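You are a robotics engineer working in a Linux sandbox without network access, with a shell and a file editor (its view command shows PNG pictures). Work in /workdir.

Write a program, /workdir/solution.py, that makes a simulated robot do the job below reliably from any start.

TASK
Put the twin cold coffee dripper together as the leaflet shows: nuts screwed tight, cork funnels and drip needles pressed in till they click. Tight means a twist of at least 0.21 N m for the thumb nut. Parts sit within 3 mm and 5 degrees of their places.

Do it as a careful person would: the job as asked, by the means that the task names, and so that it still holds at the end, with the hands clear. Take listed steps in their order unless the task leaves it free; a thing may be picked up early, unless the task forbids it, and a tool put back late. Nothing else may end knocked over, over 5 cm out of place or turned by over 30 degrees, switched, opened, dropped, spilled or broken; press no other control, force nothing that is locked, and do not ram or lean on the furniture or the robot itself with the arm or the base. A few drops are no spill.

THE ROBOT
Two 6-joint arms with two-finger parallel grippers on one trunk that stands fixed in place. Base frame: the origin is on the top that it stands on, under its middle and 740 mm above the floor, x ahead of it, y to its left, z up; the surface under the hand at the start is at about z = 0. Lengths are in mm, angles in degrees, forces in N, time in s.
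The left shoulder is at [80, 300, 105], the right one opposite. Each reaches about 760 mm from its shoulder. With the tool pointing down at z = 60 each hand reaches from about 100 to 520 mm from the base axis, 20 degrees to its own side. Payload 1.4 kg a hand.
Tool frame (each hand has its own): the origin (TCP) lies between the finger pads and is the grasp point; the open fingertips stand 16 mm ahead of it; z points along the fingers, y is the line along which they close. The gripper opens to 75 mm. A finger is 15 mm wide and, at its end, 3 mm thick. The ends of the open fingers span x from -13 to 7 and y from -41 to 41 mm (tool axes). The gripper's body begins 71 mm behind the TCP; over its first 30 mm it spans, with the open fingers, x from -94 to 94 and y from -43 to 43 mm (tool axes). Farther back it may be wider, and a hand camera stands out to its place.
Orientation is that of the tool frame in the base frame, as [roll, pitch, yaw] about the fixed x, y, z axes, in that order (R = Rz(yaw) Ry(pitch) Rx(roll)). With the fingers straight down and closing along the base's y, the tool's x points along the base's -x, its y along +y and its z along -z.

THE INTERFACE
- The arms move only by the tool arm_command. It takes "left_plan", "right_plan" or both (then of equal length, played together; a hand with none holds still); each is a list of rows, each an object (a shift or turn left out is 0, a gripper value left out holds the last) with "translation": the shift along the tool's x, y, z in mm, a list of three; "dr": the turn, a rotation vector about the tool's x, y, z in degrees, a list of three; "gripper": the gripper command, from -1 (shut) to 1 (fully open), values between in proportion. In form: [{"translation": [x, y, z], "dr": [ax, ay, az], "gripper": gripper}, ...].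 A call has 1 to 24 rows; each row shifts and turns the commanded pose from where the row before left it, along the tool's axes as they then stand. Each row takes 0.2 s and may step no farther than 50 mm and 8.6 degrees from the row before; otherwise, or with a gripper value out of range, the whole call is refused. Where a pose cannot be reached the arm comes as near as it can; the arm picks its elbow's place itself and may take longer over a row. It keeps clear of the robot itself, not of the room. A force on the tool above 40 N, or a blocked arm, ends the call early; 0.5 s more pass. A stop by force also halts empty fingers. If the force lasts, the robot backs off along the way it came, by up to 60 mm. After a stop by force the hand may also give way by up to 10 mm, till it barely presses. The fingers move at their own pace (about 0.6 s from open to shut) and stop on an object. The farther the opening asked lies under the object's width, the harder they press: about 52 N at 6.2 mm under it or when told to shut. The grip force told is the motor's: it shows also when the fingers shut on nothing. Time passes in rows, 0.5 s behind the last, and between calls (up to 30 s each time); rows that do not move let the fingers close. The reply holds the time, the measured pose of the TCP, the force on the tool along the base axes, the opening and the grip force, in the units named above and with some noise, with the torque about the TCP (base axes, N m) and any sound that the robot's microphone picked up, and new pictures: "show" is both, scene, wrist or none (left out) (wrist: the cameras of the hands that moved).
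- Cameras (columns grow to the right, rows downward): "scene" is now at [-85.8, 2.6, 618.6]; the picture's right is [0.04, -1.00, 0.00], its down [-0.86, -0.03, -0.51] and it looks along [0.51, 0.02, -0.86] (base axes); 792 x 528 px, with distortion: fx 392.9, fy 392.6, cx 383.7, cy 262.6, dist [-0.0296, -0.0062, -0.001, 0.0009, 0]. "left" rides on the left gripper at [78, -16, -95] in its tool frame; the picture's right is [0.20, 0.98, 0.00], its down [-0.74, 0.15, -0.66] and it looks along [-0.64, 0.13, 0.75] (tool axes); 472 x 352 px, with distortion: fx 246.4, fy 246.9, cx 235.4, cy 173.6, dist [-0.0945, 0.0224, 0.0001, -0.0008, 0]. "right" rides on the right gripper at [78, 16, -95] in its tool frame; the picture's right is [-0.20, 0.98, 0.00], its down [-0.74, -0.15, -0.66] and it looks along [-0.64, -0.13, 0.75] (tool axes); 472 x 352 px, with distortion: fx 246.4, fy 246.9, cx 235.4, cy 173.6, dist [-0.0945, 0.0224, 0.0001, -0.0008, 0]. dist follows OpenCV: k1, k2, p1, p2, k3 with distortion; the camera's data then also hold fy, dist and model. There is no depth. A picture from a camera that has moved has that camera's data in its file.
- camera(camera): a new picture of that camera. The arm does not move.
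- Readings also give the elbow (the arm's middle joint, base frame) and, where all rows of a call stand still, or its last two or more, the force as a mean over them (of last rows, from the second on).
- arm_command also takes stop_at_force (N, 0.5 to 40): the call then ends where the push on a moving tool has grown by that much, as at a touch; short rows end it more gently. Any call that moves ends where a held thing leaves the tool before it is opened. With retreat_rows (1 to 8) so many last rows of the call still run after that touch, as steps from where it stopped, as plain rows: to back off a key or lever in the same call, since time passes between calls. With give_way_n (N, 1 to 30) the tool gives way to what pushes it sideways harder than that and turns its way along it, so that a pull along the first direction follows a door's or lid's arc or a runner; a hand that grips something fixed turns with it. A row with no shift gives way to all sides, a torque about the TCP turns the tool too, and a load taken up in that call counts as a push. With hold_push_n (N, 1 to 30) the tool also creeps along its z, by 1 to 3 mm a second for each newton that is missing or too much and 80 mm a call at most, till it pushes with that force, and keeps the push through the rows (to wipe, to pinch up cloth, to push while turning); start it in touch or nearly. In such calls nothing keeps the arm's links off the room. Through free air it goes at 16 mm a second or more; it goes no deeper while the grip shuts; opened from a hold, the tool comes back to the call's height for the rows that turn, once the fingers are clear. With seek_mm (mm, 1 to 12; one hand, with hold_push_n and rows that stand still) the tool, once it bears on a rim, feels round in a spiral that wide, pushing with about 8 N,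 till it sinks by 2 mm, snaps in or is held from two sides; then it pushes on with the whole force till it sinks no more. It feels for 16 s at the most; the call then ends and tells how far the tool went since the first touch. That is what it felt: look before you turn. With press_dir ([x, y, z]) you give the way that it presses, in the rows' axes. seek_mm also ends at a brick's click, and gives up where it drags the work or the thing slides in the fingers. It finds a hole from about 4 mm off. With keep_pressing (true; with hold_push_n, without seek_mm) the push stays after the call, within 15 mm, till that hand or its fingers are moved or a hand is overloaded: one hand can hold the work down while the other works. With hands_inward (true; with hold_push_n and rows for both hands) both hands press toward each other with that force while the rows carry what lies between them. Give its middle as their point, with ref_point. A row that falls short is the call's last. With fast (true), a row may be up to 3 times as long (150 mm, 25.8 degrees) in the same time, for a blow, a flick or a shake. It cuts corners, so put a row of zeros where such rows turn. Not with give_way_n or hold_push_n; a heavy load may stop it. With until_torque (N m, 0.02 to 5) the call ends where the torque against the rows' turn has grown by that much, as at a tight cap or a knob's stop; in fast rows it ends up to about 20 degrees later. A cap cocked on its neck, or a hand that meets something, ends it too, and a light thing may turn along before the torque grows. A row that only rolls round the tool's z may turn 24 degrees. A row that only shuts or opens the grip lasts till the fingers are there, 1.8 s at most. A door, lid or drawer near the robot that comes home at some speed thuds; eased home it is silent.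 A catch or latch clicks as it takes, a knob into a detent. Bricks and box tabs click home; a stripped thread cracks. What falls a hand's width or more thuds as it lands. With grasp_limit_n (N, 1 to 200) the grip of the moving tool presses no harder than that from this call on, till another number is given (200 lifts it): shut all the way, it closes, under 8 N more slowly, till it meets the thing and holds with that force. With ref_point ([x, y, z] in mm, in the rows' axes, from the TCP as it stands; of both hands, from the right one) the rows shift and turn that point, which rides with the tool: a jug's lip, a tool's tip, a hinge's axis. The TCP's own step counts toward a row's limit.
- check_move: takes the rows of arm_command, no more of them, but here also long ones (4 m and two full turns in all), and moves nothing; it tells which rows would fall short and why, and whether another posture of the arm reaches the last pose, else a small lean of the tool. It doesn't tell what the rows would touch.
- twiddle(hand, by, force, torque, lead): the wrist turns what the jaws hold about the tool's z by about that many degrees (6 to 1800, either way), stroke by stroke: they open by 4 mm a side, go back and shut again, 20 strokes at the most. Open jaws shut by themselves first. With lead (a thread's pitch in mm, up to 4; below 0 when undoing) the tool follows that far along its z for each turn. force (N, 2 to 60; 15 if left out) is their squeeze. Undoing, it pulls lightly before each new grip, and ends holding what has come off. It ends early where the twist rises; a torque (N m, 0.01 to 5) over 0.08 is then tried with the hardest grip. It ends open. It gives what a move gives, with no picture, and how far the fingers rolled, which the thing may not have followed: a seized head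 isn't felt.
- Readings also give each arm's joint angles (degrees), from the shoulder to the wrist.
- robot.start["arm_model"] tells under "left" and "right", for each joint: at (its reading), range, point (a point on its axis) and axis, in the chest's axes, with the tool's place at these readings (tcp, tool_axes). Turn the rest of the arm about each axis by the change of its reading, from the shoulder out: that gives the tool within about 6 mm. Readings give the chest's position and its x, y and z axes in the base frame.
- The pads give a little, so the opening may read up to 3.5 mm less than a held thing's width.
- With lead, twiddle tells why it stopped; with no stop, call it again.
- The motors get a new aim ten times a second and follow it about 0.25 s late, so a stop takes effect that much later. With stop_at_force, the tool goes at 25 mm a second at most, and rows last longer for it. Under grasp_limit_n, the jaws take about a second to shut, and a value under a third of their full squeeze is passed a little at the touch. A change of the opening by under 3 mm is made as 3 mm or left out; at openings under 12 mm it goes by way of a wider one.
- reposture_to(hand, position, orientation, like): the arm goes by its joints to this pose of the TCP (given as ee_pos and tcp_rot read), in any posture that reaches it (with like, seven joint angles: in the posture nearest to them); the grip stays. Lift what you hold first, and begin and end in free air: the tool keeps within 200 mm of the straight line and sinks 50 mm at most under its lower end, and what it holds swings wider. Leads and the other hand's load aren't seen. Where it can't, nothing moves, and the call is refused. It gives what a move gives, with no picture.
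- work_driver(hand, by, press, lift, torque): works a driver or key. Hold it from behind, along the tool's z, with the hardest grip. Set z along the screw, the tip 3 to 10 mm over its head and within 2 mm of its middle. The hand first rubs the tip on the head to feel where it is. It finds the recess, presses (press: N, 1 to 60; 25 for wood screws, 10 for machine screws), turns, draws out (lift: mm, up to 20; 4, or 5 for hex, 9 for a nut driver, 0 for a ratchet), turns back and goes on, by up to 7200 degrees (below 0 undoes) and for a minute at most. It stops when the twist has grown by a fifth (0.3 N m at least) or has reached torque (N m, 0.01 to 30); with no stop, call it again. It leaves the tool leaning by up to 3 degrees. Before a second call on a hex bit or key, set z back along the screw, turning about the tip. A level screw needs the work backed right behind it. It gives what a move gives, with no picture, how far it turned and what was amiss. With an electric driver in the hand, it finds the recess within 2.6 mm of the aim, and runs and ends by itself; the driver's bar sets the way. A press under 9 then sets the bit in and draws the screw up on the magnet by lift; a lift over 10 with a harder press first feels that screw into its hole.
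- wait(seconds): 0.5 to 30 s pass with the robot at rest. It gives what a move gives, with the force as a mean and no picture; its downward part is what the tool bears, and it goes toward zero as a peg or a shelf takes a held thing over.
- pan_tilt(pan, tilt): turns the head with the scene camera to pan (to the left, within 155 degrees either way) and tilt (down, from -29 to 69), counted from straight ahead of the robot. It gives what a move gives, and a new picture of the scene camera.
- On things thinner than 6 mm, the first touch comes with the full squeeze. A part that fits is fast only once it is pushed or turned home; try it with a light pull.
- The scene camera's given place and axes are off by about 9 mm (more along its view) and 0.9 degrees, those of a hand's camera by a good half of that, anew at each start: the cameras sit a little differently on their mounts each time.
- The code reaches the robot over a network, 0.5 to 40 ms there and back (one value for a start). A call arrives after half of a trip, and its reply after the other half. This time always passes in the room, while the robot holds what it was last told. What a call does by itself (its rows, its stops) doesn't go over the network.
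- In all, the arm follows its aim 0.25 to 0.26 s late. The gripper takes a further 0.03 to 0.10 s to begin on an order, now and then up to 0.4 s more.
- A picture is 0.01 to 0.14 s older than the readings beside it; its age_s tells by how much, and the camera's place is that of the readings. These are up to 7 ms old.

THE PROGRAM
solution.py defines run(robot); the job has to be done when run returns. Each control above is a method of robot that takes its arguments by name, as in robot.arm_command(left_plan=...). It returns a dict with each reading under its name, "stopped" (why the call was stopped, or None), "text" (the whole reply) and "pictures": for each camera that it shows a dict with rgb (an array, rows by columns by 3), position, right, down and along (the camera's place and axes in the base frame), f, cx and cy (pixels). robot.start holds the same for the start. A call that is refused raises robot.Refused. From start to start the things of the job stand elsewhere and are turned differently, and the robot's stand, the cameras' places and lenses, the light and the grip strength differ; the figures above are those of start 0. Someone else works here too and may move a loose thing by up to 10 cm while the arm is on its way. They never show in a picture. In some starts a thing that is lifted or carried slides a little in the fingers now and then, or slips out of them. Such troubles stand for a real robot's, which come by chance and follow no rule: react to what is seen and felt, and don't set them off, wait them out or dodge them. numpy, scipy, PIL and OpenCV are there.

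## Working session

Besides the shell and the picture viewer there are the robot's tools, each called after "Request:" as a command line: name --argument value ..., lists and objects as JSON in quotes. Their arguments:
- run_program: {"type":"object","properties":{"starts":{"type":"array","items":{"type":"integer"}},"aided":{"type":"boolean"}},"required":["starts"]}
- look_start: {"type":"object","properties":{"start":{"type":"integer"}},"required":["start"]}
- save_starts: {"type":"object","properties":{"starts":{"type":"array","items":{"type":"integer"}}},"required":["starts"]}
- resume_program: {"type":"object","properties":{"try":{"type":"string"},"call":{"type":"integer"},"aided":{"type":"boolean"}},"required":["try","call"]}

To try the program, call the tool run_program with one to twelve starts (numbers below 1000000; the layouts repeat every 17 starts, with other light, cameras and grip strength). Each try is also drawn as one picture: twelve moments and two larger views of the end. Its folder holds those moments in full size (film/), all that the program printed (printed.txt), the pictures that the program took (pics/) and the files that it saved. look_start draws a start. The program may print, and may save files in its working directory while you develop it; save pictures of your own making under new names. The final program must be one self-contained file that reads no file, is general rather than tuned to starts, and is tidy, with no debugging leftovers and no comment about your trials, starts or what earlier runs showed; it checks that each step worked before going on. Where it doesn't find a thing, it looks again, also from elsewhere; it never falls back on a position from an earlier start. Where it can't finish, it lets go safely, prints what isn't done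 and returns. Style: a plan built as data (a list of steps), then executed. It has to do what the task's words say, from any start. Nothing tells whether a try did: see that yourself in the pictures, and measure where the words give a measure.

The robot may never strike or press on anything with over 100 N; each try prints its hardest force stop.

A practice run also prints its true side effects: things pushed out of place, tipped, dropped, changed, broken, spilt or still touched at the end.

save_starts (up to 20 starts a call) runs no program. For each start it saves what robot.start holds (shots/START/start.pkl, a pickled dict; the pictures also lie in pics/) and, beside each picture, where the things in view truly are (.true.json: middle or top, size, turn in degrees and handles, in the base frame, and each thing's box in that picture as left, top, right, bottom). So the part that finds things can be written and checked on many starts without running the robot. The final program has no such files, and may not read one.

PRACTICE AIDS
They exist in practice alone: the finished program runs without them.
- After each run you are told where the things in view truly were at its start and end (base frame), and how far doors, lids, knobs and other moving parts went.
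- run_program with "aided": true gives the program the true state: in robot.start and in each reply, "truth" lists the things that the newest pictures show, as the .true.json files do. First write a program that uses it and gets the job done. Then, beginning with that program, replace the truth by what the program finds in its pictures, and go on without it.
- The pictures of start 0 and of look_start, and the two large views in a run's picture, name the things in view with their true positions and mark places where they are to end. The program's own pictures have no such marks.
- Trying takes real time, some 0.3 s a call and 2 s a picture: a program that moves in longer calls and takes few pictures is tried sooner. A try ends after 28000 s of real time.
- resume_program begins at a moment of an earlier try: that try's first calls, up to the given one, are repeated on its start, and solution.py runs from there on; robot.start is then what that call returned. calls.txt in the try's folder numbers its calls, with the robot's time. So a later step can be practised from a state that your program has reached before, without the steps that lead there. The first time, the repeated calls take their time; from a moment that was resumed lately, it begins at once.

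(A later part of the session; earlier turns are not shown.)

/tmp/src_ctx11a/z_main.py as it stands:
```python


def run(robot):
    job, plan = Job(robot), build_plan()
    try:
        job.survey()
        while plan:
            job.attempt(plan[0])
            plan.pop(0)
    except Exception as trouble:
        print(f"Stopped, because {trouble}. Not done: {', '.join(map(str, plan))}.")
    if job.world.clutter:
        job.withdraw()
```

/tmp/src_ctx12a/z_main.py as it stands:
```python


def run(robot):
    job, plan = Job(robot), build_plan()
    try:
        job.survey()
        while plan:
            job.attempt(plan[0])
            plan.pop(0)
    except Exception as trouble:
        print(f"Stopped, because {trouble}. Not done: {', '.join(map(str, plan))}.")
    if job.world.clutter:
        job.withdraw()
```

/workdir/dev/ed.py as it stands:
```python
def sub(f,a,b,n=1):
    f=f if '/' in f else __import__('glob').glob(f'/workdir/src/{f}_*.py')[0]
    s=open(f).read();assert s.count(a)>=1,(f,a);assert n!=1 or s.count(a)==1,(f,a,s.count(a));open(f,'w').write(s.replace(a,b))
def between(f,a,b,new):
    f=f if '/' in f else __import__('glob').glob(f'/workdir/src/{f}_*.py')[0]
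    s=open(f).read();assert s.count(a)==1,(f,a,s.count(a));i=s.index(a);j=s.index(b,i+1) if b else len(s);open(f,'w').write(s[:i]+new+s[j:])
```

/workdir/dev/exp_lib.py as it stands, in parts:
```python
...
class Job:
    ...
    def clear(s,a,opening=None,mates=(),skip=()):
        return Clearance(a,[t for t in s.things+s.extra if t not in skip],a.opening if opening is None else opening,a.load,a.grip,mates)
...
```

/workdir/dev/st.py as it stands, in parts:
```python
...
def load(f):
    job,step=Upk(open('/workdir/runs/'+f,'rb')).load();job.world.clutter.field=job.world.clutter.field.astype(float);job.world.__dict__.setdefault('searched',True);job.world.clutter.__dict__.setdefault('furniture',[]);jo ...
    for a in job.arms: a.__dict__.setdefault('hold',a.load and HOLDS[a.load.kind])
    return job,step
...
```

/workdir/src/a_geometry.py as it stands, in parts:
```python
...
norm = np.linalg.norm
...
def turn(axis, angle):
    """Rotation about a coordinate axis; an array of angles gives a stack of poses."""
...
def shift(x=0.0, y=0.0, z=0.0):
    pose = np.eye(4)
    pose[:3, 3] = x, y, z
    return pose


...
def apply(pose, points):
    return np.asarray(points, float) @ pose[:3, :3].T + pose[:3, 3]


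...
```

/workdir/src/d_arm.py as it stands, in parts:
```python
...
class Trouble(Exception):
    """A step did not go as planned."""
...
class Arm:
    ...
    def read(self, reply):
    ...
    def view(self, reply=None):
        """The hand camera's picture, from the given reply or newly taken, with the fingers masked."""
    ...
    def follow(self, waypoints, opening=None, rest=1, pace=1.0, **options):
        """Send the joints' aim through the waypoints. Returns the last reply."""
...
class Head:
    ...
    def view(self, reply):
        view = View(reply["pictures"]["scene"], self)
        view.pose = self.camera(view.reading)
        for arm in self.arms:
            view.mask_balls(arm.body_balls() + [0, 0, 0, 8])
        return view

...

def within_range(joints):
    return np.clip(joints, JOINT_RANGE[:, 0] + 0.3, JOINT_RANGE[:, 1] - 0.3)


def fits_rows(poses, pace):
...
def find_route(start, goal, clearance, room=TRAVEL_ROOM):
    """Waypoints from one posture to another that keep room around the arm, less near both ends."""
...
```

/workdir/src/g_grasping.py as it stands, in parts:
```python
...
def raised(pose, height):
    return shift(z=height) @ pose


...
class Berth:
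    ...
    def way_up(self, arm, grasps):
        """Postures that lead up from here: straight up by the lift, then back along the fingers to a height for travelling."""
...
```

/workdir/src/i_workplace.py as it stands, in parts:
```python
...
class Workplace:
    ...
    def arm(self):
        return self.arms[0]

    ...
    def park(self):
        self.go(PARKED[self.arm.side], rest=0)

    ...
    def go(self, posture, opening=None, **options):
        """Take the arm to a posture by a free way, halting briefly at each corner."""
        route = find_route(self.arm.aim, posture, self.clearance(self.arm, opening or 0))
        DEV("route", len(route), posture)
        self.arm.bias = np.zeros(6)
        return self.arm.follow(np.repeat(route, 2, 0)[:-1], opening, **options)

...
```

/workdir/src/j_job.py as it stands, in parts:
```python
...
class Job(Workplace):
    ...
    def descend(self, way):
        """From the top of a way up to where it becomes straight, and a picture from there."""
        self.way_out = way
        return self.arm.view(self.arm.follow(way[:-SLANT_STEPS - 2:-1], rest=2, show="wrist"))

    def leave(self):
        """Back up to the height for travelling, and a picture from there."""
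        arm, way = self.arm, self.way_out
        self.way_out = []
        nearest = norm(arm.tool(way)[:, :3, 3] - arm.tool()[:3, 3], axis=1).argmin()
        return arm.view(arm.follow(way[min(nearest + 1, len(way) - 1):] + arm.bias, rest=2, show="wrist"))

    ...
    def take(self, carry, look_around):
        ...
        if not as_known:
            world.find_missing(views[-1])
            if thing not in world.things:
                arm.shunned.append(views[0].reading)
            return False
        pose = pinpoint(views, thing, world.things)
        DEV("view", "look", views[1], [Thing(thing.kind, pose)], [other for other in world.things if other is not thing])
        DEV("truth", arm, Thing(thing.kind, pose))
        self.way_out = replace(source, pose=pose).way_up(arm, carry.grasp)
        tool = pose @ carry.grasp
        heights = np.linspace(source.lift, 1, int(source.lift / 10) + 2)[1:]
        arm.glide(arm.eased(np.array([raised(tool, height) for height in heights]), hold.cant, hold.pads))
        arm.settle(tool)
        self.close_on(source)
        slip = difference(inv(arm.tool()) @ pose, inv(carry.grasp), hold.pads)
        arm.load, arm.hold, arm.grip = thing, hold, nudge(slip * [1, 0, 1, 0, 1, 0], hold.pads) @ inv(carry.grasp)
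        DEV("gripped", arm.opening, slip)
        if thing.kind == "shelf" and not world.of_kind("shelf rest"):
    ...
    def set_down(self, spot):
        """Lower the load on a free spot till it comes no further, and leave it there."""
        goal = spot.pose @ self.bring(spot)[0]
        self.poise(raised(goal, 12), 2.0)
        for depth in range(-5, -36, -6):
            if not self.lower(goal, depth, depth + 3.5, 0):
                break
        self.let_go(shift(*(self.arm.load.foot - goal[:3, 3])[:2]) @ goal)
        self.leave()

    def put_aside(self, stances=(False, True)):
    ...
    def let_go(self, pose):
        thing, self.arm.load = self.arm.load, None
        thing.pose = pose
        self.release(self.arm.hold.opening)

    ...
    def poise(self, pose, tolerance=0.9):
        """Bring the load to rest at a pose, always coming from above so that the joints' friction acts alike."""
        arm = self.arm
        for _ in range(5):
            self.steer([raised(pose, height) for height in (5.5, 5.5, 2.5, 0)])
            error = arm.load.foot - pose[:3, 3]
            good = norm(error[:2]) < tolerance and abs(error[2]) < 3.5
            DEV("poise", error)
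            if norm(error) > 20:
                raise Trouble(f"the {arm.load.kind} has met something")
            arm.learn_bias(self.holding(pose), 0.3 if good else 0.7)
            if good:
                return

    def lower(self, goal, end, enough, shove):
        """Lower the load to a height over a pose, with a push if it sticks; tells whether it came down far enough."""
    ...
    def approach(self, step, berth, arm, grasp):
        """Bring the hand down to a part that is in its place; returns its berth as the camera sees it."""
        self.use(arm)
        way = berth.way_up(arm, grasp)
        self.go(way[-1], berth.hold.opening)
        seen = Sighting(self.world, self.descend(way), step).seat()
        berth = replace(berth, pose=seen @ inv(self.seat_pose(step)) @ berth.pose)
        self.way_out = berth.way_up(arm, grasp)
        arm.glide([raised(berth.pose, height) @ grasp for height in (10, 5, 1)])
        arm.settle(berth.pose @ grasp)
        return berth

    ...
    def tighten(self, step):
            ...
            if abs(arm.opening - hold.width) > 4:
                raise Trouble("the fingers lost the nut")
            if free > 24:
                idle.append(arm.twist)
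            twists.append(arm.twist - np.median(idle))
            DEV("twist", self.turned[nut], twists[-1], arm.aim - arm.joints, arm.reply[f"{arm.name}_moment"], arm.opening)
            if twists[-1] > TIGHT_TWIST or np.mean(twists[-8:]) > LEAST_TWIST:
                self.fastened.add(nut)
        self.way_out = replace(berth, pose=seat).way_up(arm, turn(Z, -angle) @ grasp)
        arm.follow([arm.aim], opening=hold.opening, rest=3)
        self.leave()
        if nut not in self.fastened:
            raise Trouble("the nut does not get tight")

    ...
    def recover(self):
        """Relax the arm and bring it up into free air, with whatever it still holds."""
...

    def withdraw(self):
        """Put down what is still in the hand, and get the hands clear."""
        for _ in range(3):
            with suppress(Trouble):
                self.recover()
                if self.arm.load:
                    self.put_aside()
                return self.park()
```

```bash
cd /workdir; cat src/a_*.py | sed -n 1,140p; tail -25 runs/053_start39/log.txt | cut -c1-260
```

```text
from contextlib import suppress
from copy import copy
from dataclasses import dataclass, field, replace

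import cv2
import numpy as np
from scipy import ndimage
from scipy.optimize import least_squares
from scipy.spatial.transform import Rotation

# ---------------------------------------------------------------------------
# Poses: 4 x 4 matrices, lengths in mm, angles in degrees
# ---------------------------------------------------------------------------
X, Y, Z = 0, 1, 2
UP = np.array([0.0, 0.0, 1.0])
norm = np.linalg.norm
inv = np.linalg.inv


def turn(axis, angle):
    """Rotation about a coordinate axis; an array of angles gives a stack of poses."""
    angle = np.radians(angle)
    pose = np.zeros(np.shape(angle) + (4, 4))
    i, j = (axis + 1) % 3, (axis + 2) % 3
    pose[..., axis, axis] = pose[..., 3, 3] = 1
    pose[..., i, i] = pose[..., j, j] = np.cos(angle)
    pose[..., j, i] = np.sin(angle)
    pose[..., i, j] = -np.sin(angle)
    return pose


def shift(x=0.0, y=0.0, z=0.0):
    pose = np.eye(4)
    pose[:3, 3] = x, y, z
    return pose


def nudge(step, about=(0.0, 0.0, 0.0)):
    """Motion made of a shift (step[:3]) and a rotation vector (step[3:]) about a point."""
    pose = np.eye(4)
    pose[:3, :3] = cv2.Rodrigues(np.radians(np.asarray(step[3:], float)))[0]
    pose[:3, 3] = step[:3] + (about - pose[:3, :3] @ about)
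    return pose


def rotation_vector(pose):
    return Rotation.from_matrix(pose[..., :3, :3]).as_rotvec(degrees=True)


def difference(goal, pose, about):
    """The step for nudge() that takes pose to goal."""
    motion = goal @ inv(pose)
    return np.r_[apply(motion, about) - about, rotation_vector(motion)]


def apply(pose, points):
    return np.asarray(points, float) @ pose[:3, :3].T + pose[:3, 3]


def standing(x, y, z=0.0, yaw=0.0):
    return shift(x, y, z) @ turn(Z, yaw)


def yaw_of(pose):
    return float(np.degrees(np.arctan2(pose[1, 0], pose[0, 0])))


def heading_of(tool):
    return float(np.degrees(np.arctan2(-tool[0, 1], tool[1, 1])))


def tilt_of(pose):
    return float(np.degrees(np.arccos(np.clip(pose[2, 2], -1, 1))))


def wrap(angle, period=360.0):
    return (angle + period / 2) % period - period / 2


def tool_pose(point, heading, lean):
    """Fingers pointing down, leaning towards the heading, and closing level across it."""
    return shift(*point) @ turn(Z, heading) @ turn(Y, 180.0 - lean)


# ---------------------------------------------------------------------------
# Arm kinematics, in terms of what the motors read
# ---------------------------------------------------------------------------
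SIDES = {"left": 1, "right": -1}
JOINT_RANGE = np.array([[-148, 148], [-88, 118], [22, 175], [-88, 88], [-88, 88], [-118, 118]], float)
JOINT_STIFFNESS = np.radians([80e3, 80e3, 80e3, 10e3, 10e3, 10e3])  # N mm per degree
JOINT_AXES = (Z, Y, Y, Y, X, Z)
LINKS = [shift(60, 0, 0), shift(20, 0, 105.1), shift(0, 0, 264), shift(-60, 0, 245), shift(0, 0, 74), shift()]
WRIST_TO_TCP = shift(44, 0, 166.3)
ARM_SPACING = 300.0


def link_poses(joints, side):
    """Poses of the six links and of the tool; joints may be a stack."""
    pose, poses = shift(y=side * ARM_SPACING), []
    for k, (link, axis) in enumerate(zip(LINKS, JOINT_AXES)):
        pose = pose @ link @ turn(axis, joints[..., k])
        poses.append(pose)
    return poses + [pose @ WRIST_TO_TCP]


def inverse_kinematics(tool, side, slack=0.0):
    """Joint angles for a tool pose or a stack of them; NaN where the arm is too short by more than the slack."""
    wrist = (tool @ inv(WRIST_TO_TCP))[..., :3, 3] - [LINKS[0][0, 3], side * ARM_SPACING, 0]
    waist = np.degrees(np.arctan2(wrist[..., 1], wrist[..., 0]))
    rest = turn(Z, -waist) @ tool
    pitch = np.arctan2(rest[..., 0, 2], rest[..., 2, 2]) % (2 * np.pi)
    out = np.hypot(wrist[..., 0], wrist[..., 1]) - LINKS[1][0, 3] - LINKS[4][2, 3] * np.sin(pitch)
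    high = wrist[..., 2] - LINKS[1][2, 3] - LINKS[4][2, 3] * np.cos(pitch)
    upper, fore = LINKS[2][2, 3], norm(LINKS[3][:3, 3])
    cosine = (out ** 2 + high ** 2 - upper ** 2 - fore ** 2) / (2 * upper * fore)
    bend = np.arccos(np.where(np.abs(cosine) <= 1 + slack, np.clip(cosine, -1, 1), np.nan))
    shoulder = np.arctan2(out, high) - np.arctan2(fore * np.sin(bend), upper + fore * np.cos(bend))
    elbow = bend - np.arctan2(LINKS[3][0, 3], LINKS[3][2, 3])
    swing = -np.arcsin(np.clip(rest[..., 1, 2], -1, 1))
    roll = np.arctan2(rest[..., 1, 0], rest[..., 1, 1])
    return np.degrees(np.stack([np.radians(waist), shoulder, elbow, pitch - shoulder - elbow, swing, roll], -1))


def joint_margin(joints):
    """Degrees left to the nearest joint limit; below zero where there is no solution or the wrist is over the arm's foot."""
    margin = np.minimum(joints - JOINT_RANGE[:, 0], JOINT_RANGE[:, 1] - joints).min(-1)
    upper, fore, hand = np.moveaxis(np.radians(np.cumsum(joints[..., 1:4], -1)), -1, 0)
    wrist_out = 20 + 264 * np.sin(upper) + 245 * np.sin(fore) - 60 * np.cos(fore) + 74 * np.sin(hand)
    return np.nan_to_num(np.minimum(margin, (wrist_out - 45) / 3), nan=-99.0)


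def weight_torques(joints):
    """Rough torques (N m) that the arm's own weight puts on its joints."""
    upper, fore, hand = np.moveaxis(np.radians(np.cumsum(joints[..., 1:4], -1)), -1, 0)
    swing = np.radians(joints[..., 4])
    wrist = (0.95 + 0.49 * np.cos(swing)) * np.sin(hand)
    elbow = wrist + 4.66 * np.sin(fore) - 1.39 * np.cos(fore)
    return np.stack([0 * wrist, elbow + 8.16 * np.sin(upper), elbow, wrist, 0.49 * np.sin(swing) * np.cos(hand), 0 * wrist], -1)
review cup [316.33 468.01  -0.  ] [ 0.4  -0.05  0.  ] 0.52
   pic v015_approach.jpg
  #36 arm_command left t=132.9 real=3.5 rows=8 F=[-0.5, -0.6, 0.5] w=74.7 
review flask [304.02 538.76  26.64] [-1.5   4.92  0.  ] 0.43
pinpoint [ 0.25 -0.75 -0.09]
   pic v016_look.jpg
   truth flask [286.0, 509.0, 27.0] [-4.0, 59.0] tilt 90 yaw 145.0 | believed-true [-3.73  4.34] 30.5 tilt 90.0
  #37 arm_command left t=134.7 real=1.8 rows=4 F=[-0.3, -0.4, 1.7] w=74.7 
settle [0.29 0.28 3.77] [-0.3, -0.4, 1.7]
  #38 arm_command left t=135.5 real=1.5 rows=1 F=[-1.0, -0.2, 0.1] w=74.7 
settle [-0.68  0.16 -1.21] [-1.0, -0.2, 0.1]
  #39 arm_command left t=137.2 real=2.9 rows=5 F=[0.0, 0.4, 0.4] w=52.8 
gripped 52.8 [-0.87 -0.98 -0.7  -0.04 -0.18  0.05]
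  #40 arm_command left t=140.0 real=6.3 rows=11 F=[0.6, 0.0, -0.9] w=52.8 
inhand [ 0.07  0.   -0.77  0.02  2.03 -0.  ] 14.13 [-0.09  0.02 -0.82  0.02  3.83 -0.  ] 16.16
   truth flask [236.0, 438.0, 135.0] [102.0, 167.0] tilt 91 yaw 139.0 | believed-true [-2.38  4.6 ] 31.9 tilt 89.0
   pic v017_inhand.jpg
bring 25.2 170.5
route 4 [122.25 -10.7  117.63  81.23  38.81 -26.36]
  #41 arm_command left t=145.6 real=10.6 rows=24 F=[-0.7, 0.0, 0.4] w=52.8 
  #42 arm_command left t=146.8 real=3.4 rows=3 F=[-0.7, 1.1, -0.1] w=52.8 
inhand [ 0.16  0.05 -0.47  0.01  2.09  0.  ] 23.99 [ 1.62  0.03  2.68 -0.05 -7.01 -0.  ] 41.95
   truth flask [74.0, 521.0, 145.0] [97.0, 192.0] tilt 150 yaw -178.0 | believed-true [-2.41  2.92] 17.3 tilt 30.2
   pic v018_inhand.jpg
SLID [-8.26 -0.49  4.81] 17.96
```

```bash
cd /workdir; grep -l "has left the fingers\|left the tool\|leaves" runs/0[345]*/log.txt | head -30; echo; grep -h "TROUBLE" runs/04[3-9]*/log.txt runs/052*/log.txt runs/039*/log.txt | sed 's/TROUBLE [a-z]* the [a-z]* [a-z]* //' | cut -c1-110 | sed 's/[0-9.]\+/N/g' | sort | uniq -c | sort -rn | head -40; cat dev/sum.py
```

```text
runs/039_start4/log.txt
runs/043_start12/log.txt
runs/043_start14/log.txt
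runs/043_start9/log.txt
runs/047_start23/log.txt
runs/052_start30/log.txt
runs/053_start42/log.txt

     33 the left hand has come down on something
     13 the right hand has come down on something
     13 the cork did not click
     11 the left arm was stopped: out of reach
      9 the leg does not go in
      8 the fingers lost the nut
      8 no flask is to be found
      7 the nut has slid in the fingers
      7 the leg is not in its place
      7 neither hand can get at the leg
      5 there is no free way for the arm
      3 the tank does not go in
      3 the leg has slid in the fingers
      3 the left arm was stopped: stopped in row N (left hand): the arm was blocked; the commanded pose is now the mea
      3 the cork sits askew
      3 shelf has slid in the fingers
      3 no leg is to be found
      2 the needle does not go in
      2 the left arm was stopped in row N (left hand): the held thing left the tool; the commanded pose is now the me
      2 the left arm fell short
      2 the flask has slid in the fingers
      2 no cork is to be found
      1 the right arm was stopped: out of reach
      1 the right arm was stopped in row N (right hand): the held thing left the tool; the commanded pose is now the m
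      1 the right arm was stopped in row N (right hand): the force on the tool passed its limit at N N (the readings 
      1 the right arm fell short
      1 the left arm was stopped: stopped in row N (left hand): the held thing left the tool; the commanded pose is no
      1 the left arm was stopped in row N (left hand): the held thing left the tool; the commanded pose is now the mea
      1 the left arm was stopped in row N (left hand): the force on the tool passed its limit at N N (the readings ar
      1 the flask sits askew
      1 the fingers did not close on the cork
      1 the cup has slid in the fingers
      1 shelf is to be found
      1 shelf does not go in
      1 no cup is to be found
      1 neither hand's camera gets a view of the lid
      1 left arm was stopped in row N (left hand): the held thing left the tool; the commanded pose is now the measure
import sys,glob,re
for f in sorted(glob.glob(f'/workdir/runs/{sys.argv[1]}*/log.txt'),key=lambda f:int(re.search(r'start(\d+)',f)[1])):
    L=open(f).read().splitlines();print('==',f.split('/')[-2],L[-1]);step='survey';cnt={}
    for l in L:
        if l.startswith('STEP'): step=' '.join(l.split()[1:-4]).replace('the ','')
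        elif l.startswith(('TROUBLE','lost','SLID','CRASH','  REFUSED','NOTE')): print('   ',step,'|',l[:170])
        elif l.startswith('take') and l.split(']')[-2].split()[-1] in('0.','-0.') or l.startswith('take') and float(l.split()[-1])>5: print('   ',step,'| stage',l[:110])
        elif l.startswith('goal'): cnt[step]=cnt.get(step,0)+1
        elif l.startswith('  #') and 'heard' in l and 'snap' not in l: print('   ',step,'|',l[:150])
    many={k.rsplit(' ',1)[0]:v for k,v in cnt.items() if v>(2 if any(x in k for x in('tank','needle','lid')) else 1)}
    if many: print('    pecks',many)
```

```bash
cd /workdir; for r in 039_start4 043_start12 043_start14 043_start9 047_start23 052_start30; do echo "=== $r"; grep -n "left the tool\|has left the fingers" runs/$r/log.txt | head -2 | cut -c1-200; n=$(grep -n "left the tool\|has left the fingers" runs/$r/log.txt | head -1 | cut -d: -f1); sed -n "$((n-4)),$((n-1))p" runs/$r/log.txt | cut -c1-170; tail -n +$n runs/$r/log.txt | grep "truth" | head -2 | cut -c1-170; tail -n +$n runs/$r/log.txt | grep "^FINAL" | grep -o "('\(flask\|cup\|shelf\)', [^)]*)" | head -4 | tr '\n' ' '; echo; done
```

```text
=== 039_start4
113:  #33 arm_command left t=110.1 real=3.1 rows=12 F=[-0.4, 1.5, 0.0] w=0.0 {'stopped': 'stopped in row 4 (left hand): the held thing left the tool; the commanded pose is now the measured one', 'hear
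114:TROUBLE fit the left flask the left arm was stopped: stopped in row 4 (left hand): the held thing left the tool; the commanded pose is now the measured one
   truth flask [248.0, 269.0, 127.0] [89.0, 166.0] tilt 4 yaw 178.0 | believed-true [2.52 7.49] 1.4 tilt 3.5
   pic v010_inhand.jpg
bring 29.32 -49.57
route 2 [-45.27  20.56  70.6   64.89   2.31   3.29]
   truth flask [167.0, -215.0, 36.0] [0.0, 72.0] tilt 0 yaw 7.0 | believed-true [6.92 1.66] -2.5 tilt 0.0
   truth flask [157.0, -167.0, 145.0] [105.0, 185.0] tilt 9 yaw 7.0 | believed-true [7.5 2.1] 2.3 tilt 9.0

=== 043_start12
125:  #35 arm_command left t=121.9 real=4.1 rows=11 F=[2.3, -1.0, 0.4] w=0.0 {'stopped': 'stopped in row 10 (left hand): the held thing left the tool; the commanded pose is now the measured one', 'sto
126:TROUBLE fit the left flask the left arm was stopped in row 10 (left hand): the held thing left the tool; the commanded pose is now the measured one
  #32 arm_command left t=117.1 real=1.4 rows=3 F=[0.9, 0.2, 2.7] w=74.9 
  #33 arm_command left t=117.8 real=0.7 rows=1 F=[1.0, -1.1, 1.3] w=74.9 
  #34 arm_command left t=119.5 real=3.1 rows=5 F=[-1.6, -0.5, 1.6] w=53.5 
gripped 53.5 [ 0.48  0.59  0.73 -0.06  0.43 -0.02]
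   truth flask [400.0, -132.0, 36.0] [0.0, 72.0] tilt 0 yaw 75.0 | believed-true [8.95 7.89] -1.7 tilt 0.0
   truth flask [371.0, -94.0, 136.0] [100.0, 173.0] tilt 1 yaw 75.0 | believed-true [7.76 6.14] -0.5 tilt 1.0
('shelf', [245.0, 70.0, 17.0], 0) ('flask', [467.0, 354.0, 27.0], 90) ('cup', [207.0, 459.0, 34.0], 0) ('flask', [369.0, 121.0, 55.0], 0) 
=== 043_start14
441:  #144 arm_command left t=310.9 real=3.2 rows=10 F=[0.6, 0.1, 0.1] w=0.0 {'stopped': 'stopped in row 6 (left hand): the held thing left the tool; the commanded pose is now the measured one', 'stop
442:TROUBLE fit the shelf the left arm was stopped in row 6 (left hand): the held thing left the tool; the commanded pose is now the measured one
  #141 arm_command left t=305.7 real=1.5 rows=3 F=[-0.4, -0.4, 1.2] w=75.0 
  #142 arm_command left t=306.6 real=0.8 rows=1 F=[-0.7, 0.9, 1.8] w=75.0 
  #143 arm_command left t=308.5 real=2.0 rows=5 F=[-1.6, 1.4, 0.7] w=57.3 
gripped 57.3 [-0.94  0.07 -1.03 -0.38 -0.2   0.16]
('shelf', [241.0, 270.0, 17.0], 0) ('flask', [369.0, 320.0, 55.0], 0) ('cup', [472.0, 596.0, 34.0], 0) ('flask', [370.0, 221.0, 55.0], 0) 
=== 043_start9
1222:  #433 arm_command left t=893.5 real=4.3 rows=14 F=[0.1, 1.2, 0.6] w=0.0 {'stopped': 'stopped in row 6 (left hand): the held thing left the tool; the commanded pose is now the measured one', 'hea
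1223:TROUBLE fit the left cup the left arm was stopped in row 6 (left hand): the held thing left the tool; the commanded pose is now the measured one
   truth cup [120.0, 517.0, 135.0] [100.0, 170.0] tilt 2 yaw 94.0 | believed-true [-9.76 -2.48] 2.0 tilt 1.3
   pic v155_inhand.jpg
bring 29.27 10.05
route 2 [ 3.4  -7.67 89.37 69.05 -1.07 -6.88]
   truth cup [587.0, 3.0, 34.0] [0.0, 68.0] tilt 0 yaw -97.0 | believed-true [-8.33  2.95] -1.2 tilt 0.0
   truth cup [519.0, 19.0, 128.0] [93.0, 164.0] tilt 2 yaw -97.0 | believed-true [-9.89  0.05] 2.0 tilt 1.6
('shelf', [370.0, 269.0, 131.0], 0) ('flask', [369.0, 221.0, 55.0], 0) ('cup', [282.0, 438.0, 30.0], 74) ('flask', [369.0, 320.0, 55.0], 0) 
=== 047_start23
232:  #64 arm_command right t=186.0 real=3.8 rows=11 F=[3.0, 1.4, -0.9] w=0.0 {'stopped': 'stopped in row 8 (right hand): the held thing left the tool; the commanded pose is now the measured one', 'st
233:TROUBLE fit the right flask the right arm was stopped in row 8 (right hand): the held thing left the tool; the commanded pose is now the measured one
  #62 arm_command right t=182.1 real=0.7 rows=1 F=[-1.0, -0.7, 1.8] w=74.9 
settle [-0.62  0.29  0.07] [-1.0, -0.7, 1.8]
  #63 arm_command right t=183.8 real=2.5 rows=5 F=[-0.6, -1.6, -0.1] w=52.6 
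gripped 52.6 [-1.16 -0.75 -0.67  0.12  0.25 -0.11]
   truth flask [303.0, 150.0, 36.0] [0.0, 72.0] tilt 0 yaw -18.0 | believed-true [1.65 4.63] -0.7 tilt 0.0
   truth flask [303.0, 150.0, 36.0] [0.0, 72.0] tilt 0 yaw -18.0 | believed-true [-0.85  5.07] -0.6 tilt 0.0
('shelf', [245.0, -230.0, 17.0], 0) ('flask', [369.0, -279.0, 55.0], 0) ('cup', [287.0, 54.0, 34.0], 0) ('flask', [370.0, -180.0, 55.0], 0) 
=== 052_start30
312:  #92 arm_command left t=222.7 real=4.2 rows=11 F=[-0.4, -0.4, 0.1] w=0.0 {'stopped': 'stopped in row 10 (left hand): the held thing left the tool; the commanded pose is now the measured one', 'st
313:TROUBLE fit the right flask the left arm was stopped in row 10 (left hand): the held thing left the tool; the commanded pose is now the measured one
settle [-1.05  0.6  -3.68] [-1.4, 0.4, -1.6]
  #90 arm_command left t=218.2 real=0.8 rows=1 F=[-1.7, 1.1, -1.5] w=74.9 
  #91 arm_command left t=219.9 real=2.4 rows=5 F=[1.8, -1.4, 0.0] w=53.3 
gripped 53.3 [ 0.12 -1.   -0.39  0.07  0.04 -0.17]
   truth flask [370.0, 91.0, 27.0] [-1.0, 55.0] tilt 90 yaw 78.0 | believed-true [21.62 -3.13] 28.3 tilt 90.0
   truth flask [371.0, 320.0, 55.0] [19.0, 91.0] tilt 0 yaw -153.0 | believed-true [43.11 12.35] 11.7 tilt 88.7
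('shelf', [245.0, 270.0, 17.0], 0) ('flask', [371.0, 320.0, 55.0], 0) ('cup', [421.0, 526.0, 34.0], 0) ('flask', [370.0, 91.0, 27.0], 90) 
```

```bash
cd /workdir; cat dev/ed.py dev/build.py; cat src/b_*.py | sed -n 1,180p | grep -n "SHAPES" -A22 | sed -n 1,60p; grep -n "cork has met\|poise\|bring\|take \|truth" runs/053_start45/log.txt | tail -22 | cut -c1-200
```

```text
def sub(f,a,b,n=1):
    f=f if '/' in f else __import__('glob').glob(f'/workdir/src/{f}_*.py')[0]
    s=open(f).read();assert s.count(a)>=1,(f,a);assert n!=1 or s.count(a)==1,(f,a,s.count(a));open(f,'w').write(s.replace(a,b))
def between(f,a,b,new):
    f=f if '/' in f else __import__('glob').glob(f'/workdir/src/{f}_*.py')[0]
    s=open(f).read();assert s.count(a)==1,(f,a,s.count(a));i=s.index(a);j=s.index(b,i+1) if b else len(s);open(f,'w').write(s[:i]+new+s[j:])
import glob,sys
out=''.join(open(f).read() for f in sorted(glob.glob('/workdir/src/[a-z]_*.py')))
if 'final' in sys.argv: out=''.join(l for l in out.splitlines(True) if 'DEV(' not in l)
else: out+='\n\n'+open('/workdir/dev/harness.py').read()
open('/workdir/solution.py','w').write(out);compile(out,'solution.py','exec');print(len(out.split('\n')),'lines')
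97:SHAPES = {
98-    "base": Shape([Block(55, 145, 0, 24)], both(Round(28.5, 24, 24, y=STATION)) + both(Block(28.5, 8.5, 24, 24, y=POST))),
99-    "leg rack": Shape([Block(37, 75, 0, 18)]),
100-    "needle rack": Shape([Block(15, 45, 0, 24)]),
101-    "shelf rest": Shape([Block(34, 112, 0, 12)]),
102-    "pump stand": Shape([Block(56, 56, 0, 138), Block(37, 37, 138, 184)]),
103-    "flask": Shape([Round(27, 0, 72)], clear=True),
104-    "cork": Shape([Round(28, 7.6, 16), Round(23, 0, 7.6)]),
105-    "leg": Shape([Block(27.6, 7.8, 0, 117.5), Round(2.8, 118, 144)]),
106-    "shelf": Shape([Block(29, 132, 0, 10)], both(Round(20, 10, 10, y=STATION)) + both(Round(4, 10, 10, y=POST))),
107-    "nut": Shape([Round(13.3, 0, 16)], [Round(3.1, 16, 16)]),
108-    "cup": Shape([Round(27, 18, 68, 23.6), Round(16.2, 0, 18)]),
109-    "filter": Shape([Round(23, 1, 2.6), Round(2.3, 3, 46), Round(6, 46.5, 60)]),
110-    "tank": Shape([Round(27.7, 7, 95), Round(22.5, 0, 7)], clear=True),
111-    "needle": Shape([Round(6, 68, 88), Round(3, 0, 68), Round(8, 16, 19)]),
112-    "lid": Shape([Round(28, 7.5, 16, 8), Round(23.6, 0, 7.5, 8)]),
113-}
114:CLOSE_UP_SHAPES = {"flask": Shape([Round(26.7, 3.2, 73.2, 23.7)], [Round(23.5, 10.1, 10.1)], clear=True)}
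115-
116-
117-@dataclass(eq=False)
118-class Thing:
119-    kind: str
120-    pose: np.ndarray
121-    shape: Shape = None
122-
123-    def __post_init__(self):
124:        self.shape = self.shape or SHAPES[self.kind]
125-
126-    @property
127-    def foot(self):
128-        return self.pose[:3, 3]
129-
130-    @property
131-    def middle(self):
132-        return apply(self.pose, UP * self.shape.height / 2)
133-
134-    @property
135-    def upright(self):
136-        return tilt_of(self.pose) < 30
137-
138-    @property
139-    def directed(self):
140-        """Whether it shows how the thing is turned on the table."""
141-        return not (self.shape.round and self.upright)
142-
143-    def close_up(self, pose=None):
144-        """A copy, in another pose if one is given, with the edges that show from nearby."""
145:        return Thing(self.kind, self.pose if pose is None else pose, CLOSE_UP_SHAPES.get(self.kind))
146-
147-    def edges(self, eye, spacing):
148-        """Points on the edges that show from the eye, and the directions of the edges there."""
149-        local_eye = apply(inv(self.pose), eye)
150-        marks = [line for mark in self.shape.marks for line in mark.lines(local_eye, spacing)]
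151-        lines = np.vstack(marks + [line for solid in self.shape.solids for line in solid.lines(local_eye, spacing)])
152-        points, directions = apply(self.pose, lines[:, :3]), lines[:, 3:] @ self.pose[:3, :3].T
153-        shown = ~self.hides(points, eye)
154-        shown[:sum(map(len, marks))] |= self.shape.clear
155-        return points[shown], directions[shown]
156-
589:bring 29.32 -20.2
593:   truth cork [317.0, 213.0, 27.0] [-7.0, 62.0] tilt 92 yaw -95.0 | believed-true [-23.23   8.89] 100.6 tilt 0.7
597:   truth cork [317.0, 213.0, 27.0] [-7.0, 62.0] tilt 92 yaw -95.0 | believed-true [-16.5    6.43] 61.9 tilt 1.9
600:poise [-0.96  0.26 38.76]
601:TROUBLE fit the left cork the cork has met something
604:bring 29.32 -20.2
608:   truth cork [318.0, 213.0, 27.0] [-7.0, 62.0] tilt 92 yaw -95.0 | believed-true [-24.31   9.38] 101.8 tilt 0.6
612:   truth cork [318.0, 213.0, 27.0] [-7.0, 62.0] tilt 92 yaw -95.0 | believed-true [-17.     7.12] 61.9 tilt 1.9
615:poise [-0.57  0.13 38.76]
616:TROUBLE fit the left cork the cork has met something
619:bring 29.32 -20.2
623:   truth cork [300.0, 214.0, 22.0] [-10.0, 55.0] tilt 51 yaw -88.0 | believed-true [-6.64  8.34] 104.6 tilt 0.3
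627:   truth cork [301.0, 214.0, 22.0] [-10.0, 54.0] tilt 50 yaw -88.0 | believed-true [0.1  5.81] 64.9 tilt 1.9
630:poise [-0.72 -0.27 38.75]
633:bring 29.32 -20.2
637:   truth cork [301.0, 214.0, 22.0] [-10.0, 54.0] tilt 49 yaw -88.0 | believed-true [-7.18  8.47] 103.5 tilt 0.5
641:   truth cork [315.0, 211.0, 8.0] [0.0, 16.0] tilt 0 yaw -69.0 | believed-true [-14.76   8.78] 54.9 tilt 2.1
644:poise [-1.08 -0.08 38.76]
647:bring 29.32 -20.2
651:   truth cork [315.0, 211.0, 8.0] [0.0, 16.0] tilt 0 yaw -69.0 | believed-true [-21.51  11.28] 94.1 tilt 0.6
655:   truth cork [315.0, 211.0, 8.0] [0.0, 16.0] tilt 0 yaw -69.0 | believed-true [-14.69   8.38] 54.8 tilt 2.0
658:poise [-1.01 -0.16 38.85]
```

```bash
cd /workdir; cp -r src /tmp/src_ctx13a; python3 - <<'E'
exec(open('/workdir/dev/ed.py').read())
sub('d','''def within_range(joints):
    return np.clip(''','''def within_range(joints):
    if np.isnan(joints).any():
        raise Trouble("the arm is too short for that")
    return np.clip(''')
sub('i','''route = find_route(self.arm.aim, posture, self.clearance''','''route = find_route(self.arm.aim, within_range(posture), self.clearance''')
sub('j','''        self.way_out = way
        return self.arm.view(self.arm.follow(way[:''','''        self.way_out = within_range(way)
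        return self.arm.view(self.arm.follow(way[:''')
sub('j','''        self.way_out = replace(source, pose=pose).way_up(arm, carry.grasp)
''','''        self.mark_way_out(replace(source, pose=pose), carry.grasp)
''')
sub('j','''        self.way_out = berth.way_up(arm, grasp)
''','''        self.mark_way_out(berth, grasp)
''')
sub('j','''        self.way_out = replace(berth, pose=seat).way_up(arm, turn(Z, -angle) @ grasp)
''','''        self.mark_way_out(replace(berth, pose=seat), turn(Z, -angle) @ grasp)
''')
sub('j','''    def leave(self):
''','''    def mark_way_out(self, berth, grasp):
        """Leave by the way up from a berth rather than by the way the hand came, if the arm reaches all along it."""
        way = berth.way_up(self.arm, grasp)
        if not np.isnan(way).any():
            self.way_out = way

    def leave(self):
''')
sub('j','''        for depth in range(-5, -36, -6):
            if not self.lower(goal, depth, depth + 3.5, 0):
                break
        self.let_go(shift(*(self.arm.load.foot - goal[:3, 3])[:2]) @ goal)
        self.leave()
''','''        self.touch_down(goal, -5, 3.5)

    def put_straight_down(self):
        load, self.way_out = self.arm.load, [self.arm.joints]
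        height = apply(load.pose, load.shape.surface)[:, 2].min()
        self.touch_down(raised(load.pose, -height), height - 6, 14)

    def touch_down(self, goal, start, lag):
        """Lower the load from a height over a pose till it lags by so much, and leave it there."""
        for height in np.arange(start, -36, -6):
            if not self.lower(goal, height, height + lag, 0):
                break
        self.let_go(shift(*(self.arm.load.foot - goal[:3, 3])[:2]) @ goal)
        self.leave()
''')
sub('j','''        """Lower the load on a free spot till it comes no further, and leave it there."""
''','')
sub('j','''            if norm(error) > 20:
''','''            if norm(error) > 20:
                arm.shunned.append(arm.joints)
''')
between('j','''    def withdraw(self):''',None,'''    def withdraw(self):
        """Put down what is still in the hand, at worst right where it is, and get the hands clear."""
        for put_down in [self.put_aside] * 2 + [self.put_straight_down] * 3:
            with suppress(Exception):
                self.recover()
                if self.arm.load:
                    put_down()
                if not self.arm.load:
                    return self.park()
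''')
E
echo '{}' > dev/conf.txt; python3 dev/build.py; grep -n "way_out" src/*.py; tail -5 src/j_job.py | cat -A | tail -3; head -3 src/z_main.py
```

```text
2553 lines
src/j_job.py:30:        self.way_out = []  # postures that lead back up from where the hand has gone down
src/j_job.py:85:        self.way_out = within_range(way)
src/j_job.py:88:    def mark_way_out(self, berth, grasp):
src/j_job.py:92:            self.way_out = way
src/j_job.py:96:        arm, way = self.arm, self.way_out
src/j_job.py:97:        self.way_out = []
src/j_job.py:176:        self.mark_way_out(replace(source, pose=pose), carry.grasp)
src/j_job.py:227:        load, self.way_out = self.arm.load, [self.arm.joints]
src/j_job.py:386:        self.mark_way_out(berth, grasp)
src/j_job.py:488:        self.mark_way_out(replace(berth, pose=seat), turn(Z, -angle) @ grasp)
src/j_job.py:508:        if len(self.way_out):
                    put_down()$
                if not self.arm.load:$
                    return self.park()$


def run(robot):
```

```bash
cd /workdir; python3 - <<'E'
exec(open('/workdir/dev/ed.py').read())
sub('j','load, self.way_out = self.arm.load, [self.arm.joints]','load, self.way_out = self.arm.load, self.arm.joints[None]')
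E
python3 dev/build.py; cat dev/conf.txt
```

```text
2553 lines
{}
```

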